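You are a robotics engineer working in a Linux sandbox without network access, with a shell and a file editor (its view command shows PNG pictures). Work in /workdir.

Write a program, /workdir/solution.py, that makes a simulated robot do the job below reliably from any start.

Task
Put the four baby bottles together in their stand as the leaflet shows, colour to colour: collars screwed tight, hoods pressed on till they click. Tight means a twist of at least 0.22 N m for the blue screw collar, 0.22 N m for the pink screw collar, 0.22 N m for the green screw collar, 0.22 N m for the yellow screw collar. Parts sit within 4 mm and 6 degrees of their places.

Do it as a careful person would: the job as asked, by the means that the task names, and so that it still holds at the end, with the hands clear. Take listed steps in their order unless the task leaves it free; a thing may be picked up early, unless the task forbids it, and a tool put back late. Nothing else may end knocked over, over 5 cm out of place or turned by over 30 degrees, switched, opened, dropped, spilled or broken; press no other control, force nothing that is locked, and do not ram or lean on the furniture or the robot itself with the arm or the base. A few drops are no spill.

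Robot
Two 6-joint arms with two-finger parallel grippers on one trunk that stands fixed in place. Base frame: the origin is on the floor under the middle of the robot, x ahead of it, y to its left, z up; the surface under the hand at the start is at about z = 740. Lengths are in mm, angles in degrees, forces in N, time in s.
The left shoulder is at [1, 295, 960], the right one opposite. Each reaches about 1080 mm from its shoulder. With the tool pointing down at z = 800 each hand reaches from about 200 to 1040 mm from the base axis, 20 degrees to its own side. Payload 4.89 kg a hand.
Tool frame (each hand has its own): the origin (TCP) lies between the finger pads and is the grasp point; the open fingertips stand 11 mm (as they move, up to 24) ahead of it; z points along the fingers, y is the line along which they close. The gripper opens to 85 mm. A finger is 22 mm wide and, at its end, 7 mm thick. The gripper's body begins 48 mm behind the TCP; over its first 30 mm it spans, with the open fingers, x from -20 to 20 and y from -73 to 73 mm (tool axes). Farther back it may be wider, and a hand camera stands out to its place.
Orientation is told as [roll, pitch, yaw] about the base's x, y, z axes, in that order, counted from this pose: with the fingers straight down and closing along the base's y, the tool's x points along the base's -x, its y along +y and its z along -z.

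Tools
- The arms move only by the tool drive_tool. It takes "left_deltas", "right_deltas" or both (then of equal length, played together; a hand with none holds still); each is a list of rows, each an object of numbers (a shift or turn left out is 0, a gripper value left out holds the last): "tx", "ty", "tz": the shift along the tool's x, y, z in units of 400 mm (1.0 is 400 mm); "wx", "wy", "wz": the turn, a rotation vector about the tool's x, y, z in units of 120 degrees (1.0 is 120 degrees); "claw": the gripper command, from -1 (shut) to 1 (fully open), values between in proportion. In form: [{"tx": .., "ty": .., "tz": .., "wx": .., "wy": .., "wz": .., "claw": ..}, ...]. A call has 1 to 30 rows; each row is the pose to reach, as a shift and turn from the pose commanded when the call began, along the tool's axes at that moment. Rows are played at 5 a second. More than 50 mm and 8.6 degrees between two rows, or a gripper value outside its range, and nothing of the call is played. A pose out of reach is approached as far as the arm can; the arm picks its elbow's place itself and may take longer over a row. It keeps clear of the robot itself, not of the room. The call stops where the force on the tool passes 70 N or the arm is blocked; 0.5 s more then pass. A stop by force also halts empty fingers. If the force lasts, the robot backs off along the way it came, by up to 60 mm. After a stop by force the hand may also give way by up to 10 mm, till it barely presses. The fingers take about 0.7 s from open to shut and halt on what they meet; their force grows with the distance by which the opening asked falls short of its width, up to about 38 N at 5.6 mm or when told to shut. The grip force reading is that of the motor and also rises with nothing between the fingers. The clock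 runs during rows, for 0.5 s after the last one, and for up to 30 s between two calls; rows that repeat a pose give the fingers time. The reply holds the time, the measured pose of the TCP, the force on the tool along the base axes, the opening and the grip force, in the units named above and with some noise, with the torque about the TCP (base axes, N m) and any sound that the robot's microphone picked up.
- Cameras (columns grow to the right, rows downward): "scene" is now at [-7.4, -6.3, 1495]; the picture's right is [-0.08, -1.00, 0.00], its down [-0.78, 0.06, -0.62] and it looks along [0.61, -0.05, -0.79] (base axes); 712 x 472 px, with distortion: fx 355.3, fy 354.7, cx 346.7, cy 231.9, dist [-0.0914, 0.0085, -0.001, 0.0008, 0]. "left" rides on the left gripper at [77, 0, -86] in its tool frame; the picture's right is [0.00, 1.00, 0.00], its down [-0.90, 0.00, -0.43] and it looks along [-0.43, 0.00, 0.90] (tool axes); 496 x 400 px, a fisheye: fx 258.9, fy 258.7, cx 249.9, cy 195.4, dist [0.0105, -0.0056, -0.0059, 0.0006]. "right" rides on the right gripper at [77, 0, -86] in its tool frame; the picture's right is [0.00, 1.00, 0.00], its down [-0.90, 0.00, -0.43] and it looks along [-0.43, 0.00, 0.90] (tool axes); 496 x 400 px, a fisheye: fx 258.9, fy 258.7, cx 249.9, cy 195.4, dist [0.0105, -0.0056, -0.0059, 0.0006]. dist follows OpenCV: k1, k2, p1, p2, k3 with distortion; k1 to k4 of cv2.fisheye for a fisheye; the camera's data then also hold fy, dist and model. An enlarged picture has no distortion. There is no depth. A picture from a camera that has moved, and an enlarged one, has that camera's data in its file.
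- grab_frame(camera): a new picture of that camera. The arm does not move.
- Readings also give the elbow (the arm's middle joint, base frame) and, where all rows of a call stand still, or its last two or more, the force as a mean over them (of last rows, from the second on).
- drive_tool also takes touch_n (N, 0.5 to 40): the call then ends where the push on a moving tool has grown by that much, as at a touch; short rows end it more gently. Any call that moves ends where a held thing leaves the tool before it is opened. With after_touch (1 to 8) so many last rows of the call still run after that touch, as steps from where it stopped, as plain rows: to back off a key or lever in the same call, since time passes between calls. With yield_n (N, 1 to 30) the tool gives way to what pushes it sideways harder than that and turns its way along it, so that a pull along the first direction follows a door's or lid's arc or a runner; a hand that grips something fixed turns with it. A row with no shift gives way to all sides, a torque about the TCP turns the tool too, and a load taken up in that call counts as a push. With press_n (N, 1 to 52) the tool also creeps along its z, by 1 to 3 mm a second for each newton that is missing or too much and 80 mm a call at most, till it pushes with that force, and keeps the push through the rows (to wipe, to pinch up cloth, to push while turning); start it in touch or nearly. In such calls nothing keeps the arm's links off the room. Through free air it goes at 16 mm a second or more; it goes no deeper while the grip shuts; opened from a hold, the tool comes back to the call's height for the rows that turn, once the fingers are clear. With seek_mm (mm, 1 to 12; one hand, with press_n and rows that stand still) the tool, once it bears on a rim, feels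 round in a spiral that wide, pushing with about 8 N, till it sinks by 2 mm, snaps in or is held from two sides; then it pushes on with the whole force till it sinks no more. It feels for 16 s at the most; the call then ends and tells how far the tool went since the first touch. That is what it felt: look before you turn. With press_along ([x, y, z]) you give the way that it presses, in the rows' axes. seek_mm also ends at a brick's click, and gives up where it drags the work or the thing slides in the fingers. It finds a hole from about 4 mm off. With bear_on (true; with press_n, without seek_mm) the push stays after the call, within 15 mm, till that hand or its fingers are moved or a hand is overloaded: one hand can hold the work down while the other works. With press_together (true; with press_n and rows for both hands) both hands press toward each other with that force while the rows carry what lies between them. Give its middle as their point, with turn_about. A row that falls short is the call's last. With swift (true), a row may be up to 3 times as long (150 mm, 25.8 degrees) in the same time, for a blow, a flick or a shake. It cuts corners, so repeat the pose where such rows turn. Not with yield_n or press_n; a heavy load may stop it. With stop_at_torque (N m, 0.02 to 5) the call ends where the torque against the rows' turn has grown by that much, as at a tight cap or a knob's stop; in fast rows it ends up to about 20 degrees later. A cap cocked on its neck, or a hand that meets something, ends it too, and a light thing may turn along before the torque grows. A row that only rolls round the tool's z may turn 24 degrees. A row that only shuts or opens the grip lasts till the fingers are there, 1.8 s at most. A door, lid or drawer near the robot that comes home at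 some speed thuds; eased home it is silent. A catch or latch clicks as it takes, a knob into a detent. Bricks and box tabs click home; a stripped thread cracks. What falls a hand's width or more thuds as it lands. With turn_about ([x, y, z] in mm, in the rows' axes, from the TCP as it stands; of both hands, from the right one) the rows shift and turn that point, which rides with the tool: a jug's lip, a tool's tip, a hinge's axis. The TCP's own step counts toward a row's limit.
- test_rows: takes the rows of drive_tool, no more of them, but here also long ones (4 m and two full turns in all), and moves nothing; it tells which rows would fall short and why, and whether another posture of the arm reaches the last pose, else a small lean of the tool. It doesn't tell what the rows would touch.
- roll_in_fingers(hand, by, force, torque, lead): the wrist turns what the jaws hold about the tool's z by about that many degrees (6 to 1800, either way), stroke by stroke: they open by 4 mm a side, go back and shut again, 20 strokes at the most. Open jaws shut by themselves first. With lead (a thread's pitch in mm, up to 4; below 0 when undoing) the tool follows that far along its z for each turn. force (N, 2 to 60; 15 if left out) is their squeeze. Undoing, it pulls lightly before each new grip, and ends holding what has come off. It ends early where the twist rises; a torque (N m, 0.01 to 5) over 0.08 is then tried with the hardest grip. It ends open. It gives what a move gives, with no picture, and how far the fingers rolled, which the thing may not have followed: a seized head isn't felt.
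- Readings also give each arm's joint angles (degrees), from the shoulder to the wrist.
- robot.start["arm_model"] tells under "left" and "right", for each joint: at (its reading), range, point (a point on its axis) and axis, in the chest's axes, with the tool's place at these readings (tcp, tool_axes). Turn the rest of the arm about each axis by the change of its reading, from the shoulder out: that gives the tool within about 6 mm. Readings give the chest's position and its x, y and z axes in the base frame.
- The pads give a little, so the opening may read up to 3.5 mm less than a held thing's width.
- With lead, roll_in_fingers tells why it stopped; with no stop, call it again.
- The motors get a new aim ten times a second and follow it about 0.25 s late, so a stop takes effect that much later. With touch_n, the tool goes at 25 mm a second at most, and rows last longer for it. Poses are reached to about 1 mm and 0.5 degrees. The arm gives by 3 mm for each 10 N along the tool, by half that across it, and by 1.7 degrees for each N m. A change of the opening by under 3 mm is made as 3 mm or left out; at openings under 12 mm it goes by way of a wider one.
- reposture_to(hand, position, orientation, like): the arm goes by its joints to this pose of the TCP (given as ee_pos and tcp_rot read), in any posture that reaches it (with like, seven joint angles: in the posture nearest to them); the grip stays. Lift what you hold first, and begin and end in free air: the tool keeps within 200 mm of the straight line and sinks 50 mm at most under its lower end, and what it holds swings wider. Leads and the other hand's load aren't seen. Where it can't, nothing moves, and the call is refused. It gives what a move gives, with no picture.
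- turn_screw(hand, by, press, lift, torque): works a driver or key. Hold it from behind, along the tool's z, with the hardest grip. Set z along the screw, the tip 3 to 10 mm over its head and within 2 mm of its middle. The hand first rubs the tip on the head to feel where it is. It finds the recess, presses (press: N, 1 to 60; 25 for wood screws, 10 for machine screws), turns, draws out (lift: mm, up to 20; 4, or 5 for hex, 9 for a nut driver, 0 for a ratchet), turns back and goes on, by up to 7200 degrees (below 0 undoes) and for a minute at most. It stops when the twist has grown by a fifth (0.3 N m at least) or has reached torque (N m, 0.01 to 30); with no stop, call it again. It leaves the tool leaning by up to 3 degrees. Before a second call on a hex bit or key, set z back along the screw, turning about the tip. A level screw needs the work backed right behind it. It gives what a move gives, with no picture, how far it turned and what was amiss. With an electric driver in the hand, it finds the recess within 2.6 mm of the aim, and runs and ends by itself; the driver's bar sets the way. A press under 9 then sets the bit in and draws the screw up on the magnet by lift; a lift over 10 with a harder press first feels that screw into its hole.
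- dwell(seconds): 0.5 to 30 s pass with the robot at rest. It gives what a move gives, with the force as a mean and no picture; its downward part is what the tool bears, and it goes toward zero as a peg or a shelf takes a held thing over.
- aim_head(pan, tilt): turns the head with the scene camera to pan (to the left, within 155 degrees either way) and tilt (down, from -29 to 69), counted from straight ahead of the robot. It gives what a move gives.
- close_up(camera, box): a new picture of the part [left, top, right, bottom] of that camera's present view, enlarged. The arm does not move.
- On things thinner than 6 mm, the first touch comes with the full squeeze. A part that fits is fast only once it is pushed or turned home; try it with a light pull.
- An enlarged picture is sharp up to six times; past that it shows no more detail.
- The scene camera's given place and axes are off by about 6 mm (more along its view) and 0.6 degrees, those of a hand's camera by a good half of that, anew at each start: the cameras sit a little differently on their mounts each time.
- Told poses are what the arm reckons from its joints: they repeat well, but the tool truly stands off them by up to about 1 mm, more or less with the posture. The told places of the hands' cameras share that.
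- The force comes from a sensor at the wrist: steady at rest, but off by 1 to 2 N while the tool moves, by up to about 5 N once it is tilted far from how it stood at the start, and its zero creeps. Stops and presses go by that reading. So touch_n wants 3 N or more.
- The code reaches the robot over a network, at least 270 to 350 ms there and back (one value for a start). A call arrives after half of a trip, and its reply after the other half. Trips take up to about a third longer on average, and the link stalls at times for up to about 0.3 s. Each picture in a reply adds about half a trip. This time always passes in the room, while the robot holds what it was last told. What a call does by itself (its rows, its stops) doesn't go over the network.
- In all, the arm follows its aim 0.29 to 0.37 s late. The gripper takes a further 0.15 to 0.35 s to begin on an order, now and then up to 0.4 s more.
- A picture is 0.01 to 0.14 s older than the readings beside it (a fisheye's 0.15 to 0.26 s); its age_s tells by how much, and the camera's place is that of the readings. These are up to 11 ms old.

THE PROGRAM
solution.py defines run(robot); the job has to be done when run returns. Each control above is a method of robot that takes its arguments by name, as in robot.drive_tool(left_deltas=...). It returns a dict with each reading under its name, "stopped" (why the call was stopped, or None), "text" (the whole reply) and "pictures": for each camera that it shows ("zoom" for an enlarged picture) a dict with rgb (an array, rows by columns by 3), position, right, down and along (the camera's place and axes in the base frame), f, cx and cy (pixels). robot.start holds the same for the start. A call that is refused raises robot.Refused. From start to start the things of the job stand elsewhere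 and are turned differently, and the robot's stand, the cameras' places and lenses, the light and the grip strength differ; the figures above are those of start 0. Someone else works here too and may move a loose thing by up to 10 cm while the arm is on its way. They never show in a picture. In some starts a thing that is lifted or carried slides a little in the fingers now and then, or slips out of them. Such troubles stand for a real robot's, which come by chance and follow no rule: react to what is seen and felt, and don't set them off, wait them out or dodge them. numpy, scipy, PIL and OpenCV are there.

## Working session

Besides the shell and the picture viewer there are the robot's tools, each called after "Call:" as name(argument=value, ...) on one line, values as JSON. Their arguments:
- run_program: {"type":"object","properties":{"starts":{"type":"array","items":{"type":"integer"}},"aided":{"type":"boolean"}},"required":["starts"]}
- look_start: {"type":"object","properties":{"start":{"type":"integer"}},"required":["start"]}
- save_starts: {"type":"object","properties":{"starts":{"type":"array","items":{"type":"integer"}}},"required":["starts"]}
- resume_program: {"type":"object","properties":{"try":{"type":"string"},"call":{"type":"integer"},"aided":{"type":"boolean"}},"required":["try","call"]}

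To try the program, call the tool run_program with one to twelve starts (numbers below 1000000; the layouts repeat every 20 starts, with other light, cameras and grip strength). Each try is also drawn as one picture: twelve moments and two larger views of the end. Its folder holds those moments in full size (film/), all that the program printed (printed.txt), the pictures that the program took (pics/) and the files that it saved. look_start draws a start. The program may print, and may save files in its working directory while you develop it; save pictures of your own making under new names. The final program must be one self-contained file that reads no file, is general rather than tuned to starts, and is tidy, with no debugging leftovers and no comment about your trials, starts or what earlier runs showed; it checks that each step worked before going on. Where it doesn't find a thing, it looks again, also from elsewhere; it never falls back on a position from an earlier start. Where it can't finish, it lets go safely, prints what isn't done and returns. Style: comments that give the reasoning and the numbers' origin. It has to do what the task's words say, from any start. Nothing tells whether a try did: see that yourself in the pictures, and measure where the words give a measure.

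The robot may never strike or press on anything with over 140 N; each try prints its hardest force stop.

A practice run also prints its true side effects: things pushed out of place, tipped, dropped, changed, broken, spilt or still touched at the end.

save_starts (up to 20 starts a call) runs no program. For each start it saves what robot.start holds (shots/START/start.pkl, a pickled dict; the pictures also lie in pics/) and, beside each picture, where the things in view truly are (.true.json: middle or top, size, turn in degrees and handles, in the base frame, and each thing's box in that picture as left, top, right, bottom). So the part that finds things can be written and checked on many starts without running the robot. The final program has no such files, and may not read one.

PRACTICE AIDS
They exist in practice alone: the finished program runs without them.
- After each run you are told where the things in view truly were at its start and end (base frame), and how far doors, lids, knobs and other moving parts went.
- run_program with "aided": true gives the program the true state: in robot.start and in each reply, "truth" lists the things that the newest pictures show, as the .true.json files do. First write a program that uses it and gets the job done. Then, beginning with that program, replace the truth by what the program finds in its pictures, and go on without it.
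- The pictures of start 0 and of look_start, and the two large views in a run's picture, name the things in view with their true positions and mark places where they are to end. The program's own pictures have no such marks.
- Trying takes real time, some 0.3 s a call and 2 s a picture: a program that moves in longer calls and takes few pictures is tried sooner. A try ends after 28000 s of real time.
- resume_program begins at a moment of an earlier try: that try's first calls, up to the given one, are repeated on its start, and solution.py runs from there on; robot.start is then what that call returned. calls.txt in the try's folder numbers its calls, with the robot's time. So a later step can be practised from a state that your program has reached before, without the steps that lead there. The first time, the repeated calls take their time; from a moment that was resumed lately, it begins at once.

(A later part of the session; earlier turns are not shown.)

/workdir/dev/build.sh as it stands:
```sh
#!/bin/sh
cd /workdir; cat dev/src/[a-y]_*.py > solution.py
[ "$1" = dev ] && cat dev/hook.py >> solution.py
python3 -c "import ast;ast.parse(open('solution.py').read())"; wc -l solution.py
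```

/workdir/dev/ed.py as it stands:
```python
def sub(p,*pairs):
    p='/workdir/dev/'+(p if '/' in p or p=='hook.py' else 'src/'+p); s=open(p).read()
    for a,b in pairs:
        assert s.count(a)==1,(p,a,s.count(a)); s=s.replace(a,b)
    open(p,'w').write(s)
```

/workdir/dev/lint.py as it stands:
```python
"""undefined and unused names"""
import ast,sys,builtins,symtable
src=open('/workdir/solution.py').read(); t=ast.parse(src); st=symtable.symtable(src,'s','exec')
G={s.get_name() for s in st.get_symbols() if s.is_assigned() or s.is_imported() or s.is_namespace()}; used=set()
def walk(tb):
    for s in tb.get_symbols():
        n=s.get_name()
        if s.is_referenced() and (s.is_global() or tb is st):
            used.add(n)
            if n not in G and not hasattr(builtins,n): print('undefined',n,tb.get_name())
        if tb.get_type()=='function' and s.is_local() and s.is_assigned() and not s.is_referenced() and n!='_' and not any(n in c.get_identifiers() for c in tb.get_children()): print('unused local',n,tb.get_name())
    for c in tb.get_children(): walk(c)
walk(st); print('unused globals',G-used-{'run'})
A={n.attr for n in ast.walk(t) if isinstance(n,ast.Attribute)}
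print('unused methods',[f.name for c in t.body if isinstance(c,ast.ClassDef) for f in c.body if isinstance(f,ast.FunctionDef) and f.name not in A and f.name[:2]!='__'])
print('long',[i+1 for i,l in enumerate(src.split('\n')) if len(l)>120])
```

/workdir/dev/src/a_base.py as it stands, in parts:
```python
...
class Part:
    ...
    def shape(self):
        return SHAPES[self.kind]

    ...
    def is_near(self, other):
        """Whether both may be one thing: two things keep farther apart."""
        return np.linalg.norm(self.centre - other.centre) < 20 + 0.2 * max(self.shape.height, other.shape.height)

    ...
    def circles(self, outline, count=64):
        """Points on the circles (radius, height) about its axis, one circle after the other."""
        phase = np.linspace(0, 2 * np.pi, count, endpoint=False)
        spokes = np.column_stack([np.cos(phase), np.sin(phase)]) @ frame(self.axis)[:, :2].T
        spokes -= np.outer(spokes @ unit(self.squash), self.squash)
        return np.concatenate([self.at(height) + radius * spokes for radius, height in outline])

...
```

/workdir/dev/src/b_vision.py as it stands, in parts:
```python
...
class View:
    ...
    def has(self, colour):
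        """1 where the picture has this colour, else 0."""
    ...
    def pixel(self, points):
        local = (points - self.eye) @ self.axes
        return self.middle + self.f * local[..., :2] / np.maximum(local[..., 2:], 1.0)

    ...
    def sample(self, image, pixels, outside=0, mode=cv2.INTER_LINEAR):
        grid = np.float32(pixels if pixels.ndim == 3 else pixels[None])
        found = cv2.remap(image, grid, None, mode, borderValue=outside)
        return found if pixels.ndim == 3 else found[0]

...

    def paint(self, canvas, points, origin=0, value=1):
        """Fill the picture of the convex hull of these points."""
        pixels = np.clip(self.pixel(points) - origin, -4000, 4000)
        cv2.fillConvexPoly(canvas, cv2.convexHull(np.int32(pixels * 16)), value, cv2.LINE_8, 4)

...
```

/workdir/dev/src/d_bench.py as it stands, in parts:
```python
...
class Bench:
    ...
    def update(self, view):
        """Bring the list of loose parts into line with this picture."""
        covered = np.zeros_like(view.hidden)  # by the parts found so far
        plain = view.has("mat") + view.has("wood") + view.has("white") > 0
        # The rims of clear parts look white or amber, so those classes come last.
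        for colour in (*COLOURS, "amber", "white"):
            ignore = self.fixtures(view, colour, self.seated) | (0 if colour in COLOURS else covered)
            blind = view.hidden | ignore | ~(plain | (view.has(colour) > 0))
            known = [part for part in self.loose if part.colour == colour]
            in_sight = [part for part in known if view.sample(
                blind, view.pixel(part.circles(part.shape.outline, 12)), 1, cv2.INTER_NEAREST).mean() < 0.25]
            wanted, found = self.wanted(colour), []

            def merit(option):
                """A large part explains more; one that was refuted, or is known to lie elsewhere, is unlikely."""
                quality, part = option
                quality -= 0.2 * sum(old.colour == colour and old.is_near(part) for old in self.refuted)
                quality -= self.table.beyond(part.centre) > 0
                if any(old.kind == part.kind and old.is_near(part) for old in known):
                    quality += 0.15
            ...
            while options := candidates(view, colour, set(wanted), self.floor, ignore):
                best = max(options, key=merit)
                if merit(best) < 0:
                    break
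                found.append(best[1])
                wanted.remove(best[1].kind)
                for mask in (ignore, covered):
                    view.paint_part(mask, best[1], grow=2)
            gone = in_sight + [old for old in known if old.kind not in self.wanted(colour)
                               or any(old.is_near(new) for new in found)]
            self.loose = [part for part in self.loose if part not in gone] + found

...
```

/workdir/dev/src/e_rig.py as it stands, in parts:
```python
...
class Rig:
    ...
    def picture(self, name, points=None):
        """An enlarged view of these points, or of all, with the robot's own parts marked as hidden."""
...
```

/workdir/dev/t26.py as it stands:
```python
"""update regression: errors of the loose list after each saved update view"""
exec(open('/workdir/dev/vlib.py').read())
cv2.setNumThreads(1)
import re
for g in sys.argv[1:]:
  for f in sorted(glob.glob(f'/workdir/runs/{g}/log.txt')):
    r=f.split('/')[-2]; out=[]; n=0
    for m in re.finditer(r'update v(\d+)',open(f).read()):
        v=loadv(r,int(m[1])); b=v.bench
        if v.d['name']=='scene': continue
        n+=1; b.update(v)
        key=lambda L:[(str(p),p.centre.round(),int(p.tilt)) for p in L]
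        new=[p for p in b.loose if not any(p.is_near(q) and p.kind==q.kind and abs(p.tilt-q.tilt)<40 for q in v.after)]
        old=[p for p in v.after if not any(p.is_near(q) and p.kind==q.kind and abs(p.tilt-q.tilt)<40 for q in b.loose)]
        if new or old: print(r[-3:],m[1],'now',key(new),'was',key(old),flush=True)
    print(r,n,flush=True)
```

```bash
cd /workdir; cat dev/src/f_plan.py
```

```text
# ---------------------------------------------------------------------------- choosing grasps

@dataclass
class Grasp:
    """How a kind of part is taken. Slant is the angle between the fingers and its axis."""
    height: float   # on the part, of the pads' contact
    beyond: float   # how far the fingertips reach past the contact
    width: float    # the gap that is read when it is held
    opening: float  # 5.5 mm to spare on each side
    squeeze: float  # the gap that is asked for
    drop: float     # how far over its seat it is let go
    slants: tuple   # with which it can be set on its seat
    squash: float = 0  # the share by which the grip narrows it, as the hand's camera shows


GRASPS = {
    "bottle": Grasp(60, 10, 47.7, 59, SHUT, 0.7, (0, 20, 35, 45, 55, 62)),
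    "vent": Grasp(11, 4.5, 33.3, 45, SHUT, 3.0, (0,)),  # the fingertips reach 2.5 under its flange
    "teat": Grasp(8, 3, 24, 39, 21.5, 0.5, (0,), 0.09),  # squashed by a hard grip, it would no longer fit
    "collar": Grasp(7.5, 3.5, 47.4, 59, SHUT, 0.5, (0, 15)),
    "hood": Grasp(21, 7, 44.5, 59, 41, 0.5, (0, 15, 25, 35), 0.06),  # thin-walled: about 15 N is plenty
}
FLANGE = Grasp(1.5, 4.5, 31, 45, 29, 0.5, (), 0.09)  # slanting pads meet a teat's flange before its body
LEANING_SLANTS = (12, 25, 35)                       # for parts that are first set down somewhere better
FALLEN_SLANTS = (45, 55, 62, *range(75, 181, 15))   # and for those that have to be turned on the way
STEEPEST = 63.0  # a tool tilted farther from straight down brings the wrist onto the table
HOP_COST = 120.0
# The least room around a grasp. The model of the hand errs on the large side by some mm,
# and the last stretch is felt, so less is tried where there is no other way.
MARGINS = (2.5, -1.5, -5.0)


def grasp_of(part, slant):
    return FLANGE if part.kind == "teat" and abs(slant) > 15 else GRASPS[part.kind]


def both_hands(slants):
    """Each way (hand, slant) to hold a part with one of these slants."""
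    return list(product(HANDS, sorted({sign * slant for slant in slants for sign in (1, -1)} - {-180})))


def any_way(part):
    """Each way to hold a part that is not bound for its seat yet."""
    return both_hands({*GRASPS[part.kind].slants, *LEANING_SLANTS, *(FALLEN_SLANTS if part.tilt > 30 else ())})


def in_hand(part, slant):
    """The part in the tool's frame, as it is meant to be held."""
    grasp = grasp_of(part, slant)
    axis = np.array([np.sin(np.radians(slant)), 0, -np.cos(np.radians(slant))])
    contact = (fingertip(grasp.width) - grasp.beyond) * UP
    return replace(part, pos=contact - grasp.height * axis, axis=axis)


def pose_for(held, goal, like):
    """The tool's pose, turned as little as can be from `like`, that brings held to goal."""
    rot = swing(like @ held.axis, goal.axis) @ like
    return Pose(goal.pos - rot @ held.pos, rot)


def stand_off(part):
    """How far back along the tool the fingertips are 20 mm clear of the part."""
    grasp = GRASPS[part.kind]
    return max(part.shape.height - grasp.height + grasp.beyond + 20, 50)


def aside(pose, point):
    """The shift, away from the camera, that keeps a held part from hiding the point under it."""
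    return 28 * unit((point - pose.pos - pose.rot @ EYE) * [1, 1, 0])


@dataclass
class Hop:
    """One carry of a part by one hand."""
    cost: float
    part: Part
    goal: Part
    hand: str
    slant: float
    pick: np.ndarray   # the tool's axes at the grasp
    place: np.ndarray  # and at the release
    colour: str        # of the ring that the part is meant for
    final: bool        # goal is the seat, not a resting place on the way


class Planner:
    def __init__(self, rig):
        self.rig, self.bench = rig, rig.bench
        self.margin = MARGINS[0]
        self.trying, self.failed = None, []  # grasps, each as (hand, the part's place and the tool's axes)

    def avoid_last(self):
        self.failed += [self.trying] if self.trying else []
        self.trying = None

    def penalty(self, hand, place, rots):
        """What has gone wrong at a place is next tried there from another side, or with the other hand."""
        return sum((15 + 60 * (np.linalg.norm(turn_of(pose.rot.T @ rots), axis=1) < 25) for failing, pose in self.failed
                    if failing == hand and np.linalg.norm(pose.pos - place) < 30), np.zeros(len(rots)))

    def seat(self, part, colour):
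        """Where the part rests when it is set on this colour's stack."""
        ring, top = self.bench.stacks[colour][0], self.bench.stacks[colour][-1]
        return replace(part, pos=np.r_[top.at(0.7 * top.shape.height)[:2], ring.pos[2] + SEAT[part.kind]], axis=UP)

    def lift(self, goal):
        """How high over its goal a part is held for the last look."""
        tops = [part.at(part.shape.height)[2] for part in self.bench.seated
                if np.linalg.norm((part.pos - goal.pos)[:2]) < 100]
        return max(max(tops, default=0) + 14 - goal.lowest, 40)

    def holds(self, part, ways, skip=(), placing=False):
        """The best hold on the part here, for each of the ways (hand, slant) that has one: (cost, tool's axes)."""
        found = {}
        below = [other for other in self.bench.seated
                 if other.kind != "ring" and np.linalg.norm((other.pos - part.pos)[:2]) < 20]
        spins = Rotation.from_rotvec(np.radians(np.arange(0, 360, 15))[:, None] * part.axis).as_matrix()
        level = frame(part.axis, UP if 2 < part.tilt < 178 else AHEAD)  # its y is level
        for hand, slant in ways:
            if abs(abs(slant) - part.tilt) > STEEPEST:
                continue
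            grasp, held = grasp_of(part, slant), in_hand(part, slant)
            rots = spins @ level @ frame(held.axis, cross([0, 1, 0], held.axis)).T
            tilt = np.degrees(np.arccos(np.clip(-rots[:, 2, 2], -1, 1)))
            askew = np.degrees(np.arcsin(np.abs(rots[:, 2, 1])))
            poses = Pose(part.pos - rots @ held.pos, rots)
            posture = Posture(hand, poses)
            cost = 0.3 * tilt + 0.3 * abs(slant) + 1.5 * askew + 0.04 * np.abs(posture.roll)
            cost += 0.03 * np.linalg.norm(part.pos - BASE[hand]) + self.penalty(hand, part.centre, rots)
            usable = (tilt <= STEEPEST) & (askew < 25) & (posture.spare > 0)
            if not usable.any():
                continue
            poses, cost = poses[usable], cost[usable]
            stations = [poses, poses.backed(25), poses.backed(stand_off(part)), poses.shifted(25 * UP),
                        poses.shifted(self.lift(part) * UP)]
            if placing:
                stations.append(stations[-1].shifted([aside(poses[k], part.pos) for k in range(len(cost))]))
            spare, ground, room = (values.reshape(len(stations), -1).min(axis=0) for values in self.rig.room(
                hand, stacked(stations), grasp.opening, skip=[*skip, *below], partner=Rig.parked(other_hand(hand))))
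            cost += 0.4 * np.maximum(16 - room, 0) ** 2 + np.maximum(10 - spare, 0)
            cost[(spare < 0) | (ground < min(self.margin / 2, 0)) | (room < self.margin)] = np.inf
            if np.isfinite(cost.min()):
                found[hand, slant] = cost.min(), poses.rot[cost.argmin()]
        return found

    def resting_places(self, part, count=7):
        """Free places on the mat, spread over it, the roomiest first."""
        mat = self.bench.mat
        spots = np.array([mat.place(a, b, TABLE_Z + MAT + 12) for a in np.arange(55 - mat.half[0], mat.half[0] - 54, 30)
                          for b in np.arange(55 - mat.half[1], mat.half[1] - 54, 30)])
        others = [other.centre[:2] for other in self.bench.loose if other is not part] + [(0, 0)]
        free = np.min([cdist(spots[:, :2], others).min(axis=1) - 30, self.bench.plate.beyond(spots),
                       self.bench.leaflet.beyond(spots)], axis=0)
        # Near the middle both hands reach.
        merit = np.minimum(free, 100) - 0.05 * np.abs(spots[:, 1]) - 1000 * (free < 32)
        places = []
        while len(places) < count and merit.max() > -500:
            places.append(spots[merit.argmax()])
            merit[np.linalg.norm(spots - places[-1], axis=1) < 100] = -1000
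        return places

    def route(self, parts, colours):
        """The first hop of the cheapest way for one of these parts to one of these stacks."""
        pairs = [(part, colour) for part in parts for colour in colours if part.colour in (colour, "white", "amber")]
        for self.margin in MARGINS:
            hops = list(filter(None, (self.direct(part, colour) for part, colour in pairs)))
            if min((hop.cost for hop in hops), default=np.inf) > 2 * HOP_COST:
                hops += filter(None, (self.detour(part, colour) for part, colour in dict(pairs).items()))
            # What cannot be stood up in one go is turned as far as it can be, and looked at again.
            hops = hops or [replace(hop, colour=colour) for part, colour in dict(pairs).items()
                            if part.tilt > 45 and (hop := self.to_mat(part, self.holds(part, any_way(part), [part])))]
            if hops:
                return min(hops, key=lambda hop: hop.cost)
        return None

    def direct(self, part, colour):
        goal, start = self.seat(part, colour), self.holds(part, both_hands(GRASPS[part.kind].slants), [part])
        return cheapest(part, start, [(goal, self.holds(goal, start, [part], placing=True), 0.0)], colour, True)

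    def detour(self, part, colour):
        """The first hop of a way that sets the part down on the mat, up to three times."""
        goal, start = self.seat(part, colour), self.holds(part, any_way(part), [part])
        if not start:
            return None
        reached = [(goal, self.holds(goal, both_hands(GRASPS[part.kind].slants), [part], placing=True), 0.0)]
        places, stops, best = self.resting_places(part), [], None
        # Only a bottle is sure to stay as it is laid down.
        lying = [leaning(90, heading) for heading in range(0, 360, 60) if part.kind == "bottle" and part.tilt > 45]
        for axes in ([UP], lying, []):
            for place, axis in product(places, axes):
                # It is let go 2 mm over the mat, so that no error in height presses it down.
                stop = part.resting(place, TABLE_Z + MAT + 2, axis)
                stops.append((stop, self.holds(stop, any_way(part), [part], placing=True)))
            hops = [(stop, ways, cheapest(stop, ways, reached, colour, False)) for stop, ways in stops]
            onward = [(stop, ways, hop.cost + HOP_COST) for stop, ways, hop in hops if hop]
            best = cheapest(part, start, onward, colour, False)
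            if best and best.cost < 3.5 * HOP_COST:
                break
            reached = reached[:1] + onward
        return best

    def to_mat(self, part, start):
        """A hop from one of these holds to a free place on the mat, as nearly upright as it can be.

        A squat part that is let go leaning, or from a few mm up, drops onto its bottom.
        """
        places = self.resting_places(part)
        for tilt, drop in product((0, 90) if part.kind == "bottle" else (0, *range(30, 181, 15)), (2, 9)):
            # Its top points no farther off than sideways, so that a hand can take it from that end next.
            axes = [leaning(tilt, heading) for heading in range(90, 271, 45)] if tilt else [UP]
            stops = [part.resting(place, TABLE_Z + MAT + drop, axis) for place, axis in product(places, axes)]
            ends = [(stop, self.holds(stop, start, [part], placing=True), 0.0) for stop in stops]
            if hop := cheapest(part, start, ends, part.colour, False):
                return hop
        return None

    def move_away(self, part):
        """A hop that only gets this part out of another's way."""
        for self.margin in MARGINS:
            if hop := self.to_mat(part, self.holds(part, any_way(part), [part])):
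                return hop
        return None

    def set_down(self, hand):
        """A hop that puts down what this hand holds."""
        held = self.rig.held[hand]
        slant = round(np.degrees(np.arctan2(held.axis[0], -held.axis[2])))
        for self.margin in MARGINS:
            if hop := self.to_mat(held, {(hand, slant if slant > -180 else 180): (0.0, DOWN)}):
                return hop
        raise NotDone(f"there is no place to put the {held} down")

    def clamp(self, colour, likely):
        """(turning hand, its axes, the other hand's pose at the bottle) for screwing a collar on."""
        _, bottle, *_, collar = self.bench.stacks[colour]
        # The holder comes in low from the front with its camera underneath, where it is
        # out of the way of the turning hand, and grips between the ring and the shoulder.
        options = list(product(range(-40, 41, 10), (32, 28, 38), (43, 52)))
        rots = np.array([frame(-leaning(90 - dip, heading + 180), -UP) for heading, dip, _ in options])
        poses = Pose(np.array([bottle.at(height) for *_, height in options]), rots).backed(12)
        effort = np.array([abs(heading) / 4 + abs(dip - 32) + (height - 43) / 3 for heading, dip, height in options])
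        best = np.inf, None
        for (hand, _), (cost, rot) in self.holds(collar, both_hands([0])).items():
            turning = pose_for(in_hand(collar, 0), collar, rot)
            spun = Pose(np.tile(turning.pos, (8, 1)), np.array([turn(45 * k * UP) @ rot for k in range(8)]))
            centres, radii = body_balls(Posture(hand, spun), GRASPS["collar"].opening)
            spare, ground, room = (values.reshape(4, -1).min(axis=0) for values in self.rig.room(
                other_hand(hand), stacked([poses.backed(back) for back in (0, 30, 60, 90)]), GRASPS["bottle"].opening,
                skip=[bottle], partner=(centres.reshape(-1, 3), np.tile(radii, 8))))
            costs = effort + cost + 30 * (hand != likely) + np.maximum(10 - np.minimum(room, spare), 0) ** 2
            costs += self.penalty(other_hand(hand), bottle.centre, rots)
            costs[(spare < 0) | (ground < 4) | (room < -3)] = np.inf
            if costs.min() < best[0]:
                best = costs.min(), (hand, rot, poses[costs.argmin()])
        return best[1]


def cheapest(part, start, ends, colour, final):
    """The best hop to one of ends, each (goal, holds there, cost from there on)."""
    hops = [Hop(start[way][0] + ways[way][0] + rest, part, goal, *way, start[way][1], ways[way][1], colour, final)
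            for goal, ways, rest in ends if goal is not part for way in start.keys() & ways.keys()]
    return min(hops, key=lambda hop: hop.cost, default=None)
```

```bash
cd /workdir; export OMP_NUM_THREADS=1; cat > /tmp/e7.py <<'EOF'
exec(open('/workdir/dev/ed.py').read())
sub('d_bench.py',
("""            blind = view.hidden | ignore | ~(plain | (view.has(colour) > 0))
            known = [part for part in self.loose if part.colour == colour]
            in_sight = [part for part in known if view.sample(
                blind, view.pixel(part.circles(part.shape.outline, 12)), 1, cv2.INTER_NEAREST).mean() < 0.25]
""","""            blind = view.hidden | ignore | ~(plain | (view.has(colour) > 0))
            known = [part for part in self.loose if part.colour == colour]
            in_sight = [part for part in known if view.share(blind, part) < 0.25]
            cut_off = [part for part in known if view.share(view.hidden | ignore, part) > 0.25]
"""),
("""            gone = in_sight + [old""","""            # A glimpse of a bit of a part tells less than what was known of it before.
            found = [new for new in found if not any(old.kind == new.kind and old.is_near(new) for old in cut_off)]
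            gone = in_sight + [old"""))
sub('b_vision.py',
("""    def paint(self, canvas, points, origin=0, value=1):""","""    def share(self, mask, part):
        \"\"\"The share of the part that lies in the mask or outside the picture.\"\"\"
        return self.sample(mask, self.pixel(part.circles(part.shape.outline, 12)), 1, cv2.INTER_NEAREST).mean()

    def paint(self, canvas, points, origin=0, value=1):"""))
EOF
python3 /tmp/e7.py; timeout 550 python3 dev/t26.py 015_start115 015_start110 015_start100 018_start127
```

```text
015_start115 21
110 20 now [('green collar', array([ 480., -358.,  758.]), 0)] was [('green collar', array([ 498., -357.,  770.]), 109)]
015_start110 21
100 33 now [('vent', array([404., 367., 756.]), 0), ('teat', array([401., 191., 765.]), 0)] was [('teat', array([405., 203., 757.]), 109), ('vent', array([411., 366., 762.]), 65)]
100 67 now [('blue collar', array([526.,  75., 758.]), 0), ('teat', array([518., -88., 765.]), 0)] was [('blue collar', array([520.,  91., 771.]), 90), ('teat', array([504., -84., 757.]), 109)]
015_start100 23
127 15 now [('green collar', array([ 493., -430.,  758.]), 0)] was [('green collar', array([ 509., -438.,  770.]), 109)]
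127 75 now [('green collar', array([ 491., -429.,  758.]), 0)] was [('green collar', array([ 494., -410.,  771.]), 90)]
018_start127 26
```

```bash
cd /workdir; sed -i 's/^INJECT = dict(bottle.*/INJECT = {}  # dict(bottle=0.025, vent=0.04, teat=0.04, collar=0.05, hood=0.04)/; s/^EVENTS = dict(stand.*/EVENTS = dict(stand=0.0, cocked=1.0, weak=0.0, overview=0.0)/' dev/hook.py; grep -n "^INJECT\|^EVENTS" dev/hook.py; dev/build.sh dev; python3 dev/lint.py | head -30; rm -rf runs/010_* runs/012_* runs/013_*; df -h /workdir | tail -1
```

```text
85:INJECT = {}  # dict(bottle=0.025, vent=0.04, teat=0.04, collar=0.05, hood=0.04)
99:EVENTS = dict(stand=0.0, cocked=1.0, weak=0.0, overview=0.0)
2251 solution.py
unused local smooth slopes
unused local gain slopes
unused local step axes_at
unused local tried candidates
unused local inner hand_balls
unused local tip hand_balls
unused local spoke find_stand
unused local known missing
unused local blind update
unused local cut_off update
unused local gone update
unused local home waypoints
unused local drop to_mat
unused local side survey
unused local colours free_parts
unused local pivot check_held
unused local step pull_tight
unused local old g
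unused globals {'os'}
unused methods []
long [690, 775, 1049, 2128, 2130, 2137, 2144, 2145, 2149, 2160, 2161, 2165, 2166, 2176, 2177, 2178, 2179, 2180, 2181, 2202, 2216, 2217, 2226]
/dev/vda        252G  5.5G   76G   7% /
```

Call:
run_program(starts=[131,132,133,134], aided=true)

```text
start 131: the program ran to its end; ended at 1495 s after 628 calls; force stops 0; side effects: none; picture: runs/019_start131/film.png
truly, at the start (base frame, mm): bottle stand middle [590.0, -40.0, 763.0], turned -90.0 degrees; blue baby bottle middle [609.0, 235.0, 797.0], turned -36.0 degrees; air vent middle [387.0, 293.0, 756.0], turned -169.0 degrees; teat middle [419.0, -79.0, 765.0], turned 12.0 degrees; pink baby bottle middle [813.0, -266.0, 790.0], turned -164.0 degrees; air vent middle [431.0, 132.0, 756.0], turned -74.0 degrees; teat middle [414.0, -169.0, 765.0], turned 177.0 degrees; green baby bottle middle [695.0, 38.0, 797.0], turned -121.0 degrees; air vent middle [475.0, -436.0, 756.0], turned 153.0 degrees; teat middle [386.0, 33.0, 765.0], turned -13.0 degrees; yellow baby bottle middle [815.0, -393.0, 790.0], turned -69.0 degrees; air vent middle [409.0, -418.0, 756.0], turned 109.0 degrees; teat middle [500.0, -179.0, 765.0], turned -157.0 degrees; blue screw collar middle [465.0, -260.0, 757.0], turned -81.0 degrees; blue bottle hood middle [757.0, 264.0, 767.0], turned 91.0 degrees; pink screw collar middle [584.0, 364.0, 757.0], turned 9.0 degrees
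truly, at the end (base frame, mm): bottle stand middle [590.0, -39.0, 763.0], turned -90.0 degrees; blue baby bottle middle [591.0, 77.0, 807.0], turned -51.0 degrees; air vent middle [591.0, 77.0, 857.0], turned 175.0 degrees; teat middle [590.0, -79.0, 879.0], turned -2.0 degrees; pink baby bottle middle [590.0, 0.0, 807.0], turned -148.0 degrees; air vent middle [589.0, -1.0, 857.0], turned -93.0 degrees; teat middle [589.0, -156.0, 879.0], turned 174.0 degrees; green baby bottle middle [589.0, -79.0, 807.0], turned -102.0 degrees; air vent middle [589.0, -79.0, 857.0], turned -174.0 degrees; teat middle [591.0, 77.0, 879.0], turned -1.0 degrees; yellow baby bottle middle [589.0, -156.0, 807.0], turned -40.0 degrees; air vent middle [589.0, -156.0, 857.0], turned 138.0 degrees; teat middle [589.0, -1.0, 879.0], turned -148.0 degrees; blue screw collar middle [591.0, 77.0, 857.0], turned -79.0 degrees; blue bottle hood middle [591.0, 77.0, 882.0], turned 45.0 degrees; pink screw collar middle [590.0, 0.0, 857.0], turned -48.0 degrees
64 s: the bottles
232 s: the vents
370 s: the teats
506 s: the collars
The blue collar is tight at 0.52 N m.
905 s: injected: cocked
The pink collar is tight at 0.32 N m.
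The green collar is tight at 0.45 N m.
The yellow collar is tight at 0.33 N m.
1303 s: the hoods
All four bottles are assembled.

start 132: the program ran to its end; ended at 1527 s after 620 calls; force stops 0; side effects: none; picture: runs/019_start132/film.png
truly, at the start (base frame, mm): bottle stand middle [490.0, 10.0, 763.0], turned -90.0 degrees; blue baby bottle middle [609.0, 332.0, 797.0], turned 147.0 degrees; air vent middle [299.0, 205.0, 756.0], turned 66.0 degrees; teat middle [400.0, 125.0, 765.0], turned 4.0 degrees; pink baby bottle middle [711.0, -312.0, 790.0], turned -82.0 degrees; air vent middle [311.0, 141.0, 756.0], turned 102.0 degrees; teat middle [272.0, -141.0, 763.0], turned 135.0 degrees; green baby bottle middle [516.0, 289.0, 797.0], turned -63.0 degrees; air vent middle [308.0, 80.0, 756.0], turned -9.0 degrees; teat middle [367.0, 36.0, 765.0], turned 76.0 degrees; yellow baby bottle middle [584.0, -280.0, 797.0], turned -67.0 degrees; air vent middle [481.0, -409.0, 753.0], turned -84.0 degrees; teat middle [304.0, -73.0, 765.0], turned -131.0 degrees; blue screw collar middle [349.0, -217.0, 757.0], turned 47.0 degrees; blue bottle hood middle [584.0, 17.0, 770.0], turned -86.0 degrees; pink screw collar middle [389.0, 308.0, 757.0], turned -45.0 degrees
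truly, at the end (base frame, mm): bottle stand middle [490.0, 12.0, 763.0], turned -90.0 degrees; blue baby bottle middle [491.0, 129.0, 807.0], turned 133.0 degrees; air vent middle [490.0, -27.0, 857.0], turned 48.0 degrees; teat middle [491.0, 129.0, 879.0], turned 16.0 degrees; pink baby bottle middle [490.0, 52.0, 807.0], turned -19.0 degrees; air vent middle [491.0, 129.0, 857.0], turned 131.0 degrees; teat middle [490.0, -27.0, 879.0], turned -75.0 degrees; green baby bottle middle [490.0, -27.0, 807.0], turned -107.0 degrees; air vent middle [490.0, 52.0, 857.0], turned -4.0 degrees; teat middle [490.0, 52.0, 879.0], turned 77.0 degrees; yellow baby bottle middle [490.0, -105.0, 807.0], turned -53.0 degrees; air vent middle [489.0, -105.0, 857.0], turned -12.0 degrees; teat middle [489.0, -105.0, 879.0], turned -147.0 degrees; blue screw collar middle [491.0, 129.0, 857.0], turned 44.0 degrees; blue bottle hood middle [491.0, 129.0, 882.0], turned 18.0 degrees; pink screw collar middle [490.0, 52.0, 857.0], turned -119.0 degrees
64 s: the bottles
227 s: the vents
397 s: the teats
566 s: the collars
The blue collar is tight at 0.33 N m.
949 s: injected: cocked
The pink collar is tight at 0.42 N m.
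The green collar is tight at 0.64 N m.
The yellow collar is tight at 0.59 N m.
1323 s: the hoods
All four bottles are assembled.

start 133: the program ran to its end; ended at 1039 s after 451 calls; force stops 2, the hardest at 101 N; side effects: feeders bottle pink is still touched; feeders teat1 is still touched; picture: runs/019_start133/film.png
truly, at the start (base frame, mm): bottle stand middle [540.0, 10.0, 763.0], turned -90.0 degrees; blue baby bottle middle [767.0, 309.0, 764.0], turned -90.0 degrees; air vent middle [432.0, 349.0, 756.0], turned 151.0 degrees; teat middle [336.0, -101.0, 765.0], turned 130.0 degrees; pink baby bottle middle [631.0, -56.0, 797.0], turned -141.0 degrees; air vent middle [372.0, -4.0, 756.0], turned -3.0 degrees; teat middle [448.0, 22.0, 765.0], turned 88.0 degrees; green baby bottle middle [568.0, 316.0, 797.0], turned 83.0 degrees; air vent middle [377.0, -167.0, 756.0], turned 107.0 degrees; teat middle [443.0, -39.0, 765.0], turned -38.0 degrees; yellow baby bottle middle [554.0, -319.0, 797.0], turned 39.0 degrees; air vent middle [414.0, -304.0, 756.0], turned 115.0 degrees; teat middle [444.0, 187.0, 765.0], turned 23.0 degrees; blue screw collar middle [369.0, -390.0, 757.0], turned 1.0 degrees; blue bottle hood middle [623.0, 229.0, 770.0], turned 145.0 degrees; pink screw collar middle [382.0, 68.0, 757.0], turned -149.0 degrees
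truly, at the end (base frame, mm): bottle stand middle [540.0, 10.0, 763.0], turned -90.0 degrees; blue baby bottle middle [540.0, 128.0, 807.0], turned -118.0 degrees; air vent middle [540.0, 128.0, 857.0], turned 119.0 degrees; teat middle [540.0, -107.0, 879.0], turned 115.0 degrees; pink baby bottle middle [471.0, -315.0, 797.0], turned -159.0 degrees; air vent middle [472.0, -315.0, 847.0], turned -37.0 degrees; teat middle [473.0, -315.0, 868.0], turned 38.0 degrees; green baby bottle middle [540.0, -28.0, 807.0], turned 37.0 degrees; air vent middle [540.0, -28.0, 857.0], turned 123.0 degrees; teat middle [540.0, -28.0, 879.0], turned -35.0 degrees; yellow baby bottle middle [540.0, -107.0, 807.0], turned 52.0 degrees; air vent middle [540.0, -107.0, 857.0], turned 133.0 degrees; teat middle [540.0, 128.0, 879.0], turned 21.0 degrees; blue screw collar middle [540.0, 128.0, 857.0], turned 39.0 degrees; blue bottle hood middle [623.0, 229.0, 770.0], turned 145.0 degrees; pink screw collar middle [472.0, -315.0, 847.0], turned 124.0 degrees
62 s: the bottles
298 s: the vents
432 s: the teats
575 s: the collars
The blue collar is tight at 0.52 N m.
951 s: injected: cocked
975 s: the pink collar is not where it was in the stand
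The pink collar sits askew.
1014 s: the teat is not where it was in the stand
1029 s: the right arm stopped: stopped in row 11 (right hand): the force on the tool passed its limit at 70 N (the readings are from after the stop); the commanded pose is now the measured one
Stopping: the right arm stopped: stopped in row 11 (right hand): the force on the tool passed its limit at 70 N (the readings are from after the stop); the commanded pose is now the measured one
Could not clear the hands: the right arm stopped: stopped in row 2 (right hand): the force on the tool passed its limit at 101 N (the readings are from after the stop); the commanded pose is now the measured one
Not done: pink teat not in place; pink collar not in place; blue hood not in place; pink hood not in place; green hood not in place; yellow hood not in place; pink collar not tight; green collar not tight; yellow collar not tight; blue hood not clicked; pink hood not clicked; green hood not clicked; yellow hood not clicked

start 134: the program ran to its end; ended at 1522 s after 607 calls; force stops 0; side effects: none; picture: runs/019_start134/film.png
truly, at the start (base frame, mm): bottle stand middle [740.0, 10.0, 763.0], turned -90.0 degrees; blue baby bottle middle [833.0, 126.0, 797.0], turned -89.0 degrees; air vent middle [538.0, 331.0, 756.0], turned 46.0 degrees; teat middle [547.0, 238.0, 765.0], turned 84.0 degrees; pink baby bottle middle [821.0, -388.0, 797.0], turned -47.0 degrees; air vent middle [710.0, 396.0, 756.0], turned -176.0 degrees; teat middle [550.0, -6.0, 765.0], turned 131.0 degrees; green baby bottle middle [828.0, -16.0, 797.0], turned 2.0 degrees; air vent middle [546.0, -114.0, 756.0], turned -34.0 degrees; teat middle [648.0, 54.0, 765.0], turned -122.0 degrees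; yellow baby bottle middle [955.0, -230.0, 790.0], turned 34.0 degrees; air vent middle [611.0, -310.0, 756.0], turned -94.0 degrees; teat middle [615.0, -395.0, 765.0], turned 92.0 degrees; blue screw collar middle [683.0, -251.0, 757.0], turned 165.0 degrees; blue bottle hood middle [828.0, 386.0, 770.0], turned 80.0 degrees; pink screw collar middle [639.0, 252.0, 757.0], turned -168.0 degrees
truly, at the end (base frame, mm): bottle stand middle [739.0, 8.0, 763.0], turned -90.0 degrees; blue baby bottle middle [740.0, 126.0, 807.0], turned -74.0 degrees; air vent middle [740.0, 126.0, 857.0], turned 28.0 degrees; teat middle [740.0, 126.0, 879.0], turned 68.0 degrees; pink baby bottle middle [739.0, 48.0, 807.0], turned 12.0 degrees; air vent middle [739.0, 48.0, 857.0], turned 153.0 degrees; teat middle [739.0, -109.0, 879.0], turned 110.0 degrees; green baby bottle middle [739.0, -31.0, 807.0], turned 3.0 degrees; air vent middle [739.0, -31.0, 857.0], turned -34.0 degrees; teat middle [739.0, 48.0, 879.0], turned -128.0 degrees; yellow baby bottle middle [739.0, -109.0, 807.0], turned 63.0 degrees; air vent middle [739.0, -109.0, 857.0], turned -82.0 degrees; teat middle [739.0, -31.0, 879.0], turned 119.0 degrees; blue screw collar middle [740.0, 126.0, 857.0], turned 66.0 degrees; blue bottle hood middle [740.0, 126.0, 882.0], turned 64.0 degrees; pink screw collar middle [739.0, 48.0, 857.0], turned 131.0 degrees
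65 s: the bottles
243 s: the vents
382 s: the teats
527 s: the collars
The blue collar is tight at 0.36 N m.
901 s: injected: cocked
The pink collar is tight at 0.41 N m.
The green collar is tight at 0.43 N m.
The yellow collar is tight at 0.45 N m.
1317 s: the hoods
All four bottles are assembled.
```

```bash
cd /workdir; awk '$1>=890' runs/019_start133/log.txt | cut -c1-230
```

```text
939 grip right gap 47.4 f 34 F [-1.1, 0.8, -0.7] 
951 pull_tight 0.36 z 874.9 
951 >>> 951 s: injected: cocked #408
968 update v129 n=3 {} 
968 update v130 n=4 {} 
968 clamp pink left [528.5  48.3 805.2] [ 0.9 -0.  -0.5] #418 
975    m 131 check_top pink collar [538.7  50.9 861.5] t0.5 d [-0.4  0.8 -2.6] s0.41 ERR [-1.3  1.9  4.5] tt0
975    m 131 check_top pink collar [538.7  50.9 861.6] t0.5 d [-0.4  0.8 -2.6] s0.41 ERR [-1.3  1.9  4.6] tt0
975 >>> 975 s: the pink collar is not where it was in the stand #420
991    m 133 inspect pink collar [539.7  49.6 858. ] t0.3 d [ 0.9  1.6 -5. ] s0.57 ERR [-0.3  0.6  1. ] tt0
991    m 133 inspect teat [540.2  49.5 878.6] t1.0 d [ 1.4  1.5 -0.4] s0.34 ERR [ 1.2 -0.5 -0.4] tt0
991 >>> The pink collar sits askew. #427
995 update v134 n=4 {} 
995 update v135 n=4 {} 
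995 route pink collar [539.7  49.6 858. ] t0.3 right slant 0 cost 42 -> pink seat #430 
1001    m 136 tried pink collar [539.8  49.6 858.4] t0.4 d [ 0.  -0.   0.4] s0.59 ERR [-0.2  0.6  1.4] tt0
1007 feel right short -0.0 off [ 0.8  0.9 -0. ] F [0.2, 0.9, 0.2] 
1011 grip right gap 47.7 f 34 F [0.1, 1.1, 0.2] 
1014    m 137 check_held pink collar [558.1  68.8 921.4] t0.2 d [ 0.   0.9 -0.2] s0.52 ERR [0.1 0.8 1.4] tt0
1014    m 137 check_held pink collar [558.2  68.9 921.3] t0.3 d [ 0.1  1.  -0.3] s0.52 ERR [0.2 0.9 1.3] tt0
1014    m 137 check_top teat [533.9  42.8 879. ] t0.5 d [-4.9 -5.3 -0. ] s0.18 
1014    m 137 check_top teat [530.3  35.2 879. ] t0.2 d [ -8.5 -12.9   0. ] s0.26 
1014 >>> 1014 s: the teat is not where it was in the stand #439
1023 update v139 n=4 {} 
1023 update v140 n=4 {} 
1023   ! 446 drive_tool stopped in row 11 (right hand): the force on the tool passed its limit at 7 []
1029 >>> 1029 s: the right arm stopped: stopped in row 11 (right hand): the force on the tool passed its limit at 70 N (the readings are from after the stop); the commanded pose is now the measured one #446
1029 >>> Stopping: the right arm stopped: stopped in row 11 (right hand): the force on the tool passed its limit at 70 N (the readings are from after the stop); the commanded pose is now the measured one #446
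1036    m 141 check_held pink collar [ 474.6 -312.6  816.6] t0.5 d [ 0.5  0.9 -0. ] s0.19 ERR [  4.6   1.4 -29.4] tt0
1036    m 141 check_held pink collar [ 470.3 -313.3  814.4] t3.6 d [-3.8  0.2 -2.2] s0.27 ERR [  0.3   0.7 -31.6] tt0
1036    m 141 check_held pink collar [ 470.5 -313.4  807.5] t1.8 d [-3.6  0.1 -1. ] s0.28 ERR [  0.5   0.6 -38.5] tt0
1036    m 141 check_held pink collar [ 469.2 -314.1  806.9] t58.4 d [-2.3 -0.6 -2.1] s0.17 ERR [ -0.8  -0.1 -39.1] tt0
1036    m 141 check_held pink collar [ 474.4 -311.9  810.3] t44.9 d [2.2 1.7 0.4] s0.22 ERR [  4.4   2.1 -35.7] tt0
1036    m 141 check_held pink collar [ 472.7 -314.1  809.1] t24.0 d [-0.4 -0.5 -1.3] s0.25 ERR [  2.7  -0.1 -36.9] tt0
1036    m 141 check_held pink collar [ 470.3 -313.4  807.9] t2.2 d [-3.8  0.2 -2.7] s0.27 ERR [  0.3   0.6 -38.1] tt0
1036    m 141 check_held pink collar [ 475.9 -314.   810.4] t20.5 d [ 0.8 -0.4  0. ] s0.26 ERR [  5.9   0.  -35.6] tt0
1036    m 141 check_held pink collar [ 474.6 -314.2  818.4] t36.8 d [-1.4 -0.6  8.5] s0.29 ERR [  4.6  -0.2 -27.6] tt0
1036    m 141 check_held pink collar [ 480.3 -316.   812.3] t62.3 d [ 3.6 -2.4  3.2] s0.17 ERR [ 10.3  -2.  -33.7] tt0
1036   ! 451 drive_tool stopped in row 2 (right hand): the force on the tool passed its limit at 10 []
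1039 >>> Could not clear the hands: the right arm stopped: stopped in row 2 (right hand): the force on the tool passed its limit at 101 N (the readings are from after the stop); the commanded pose is now the measured one #451
1039 >>> Not done: pink teat not in place; pink collar not in place; blue hood not in place; pink hood not in place; green hood not in place; yellow hood not in place; pink collar not tight; green collar not tight; yellow collar n
```

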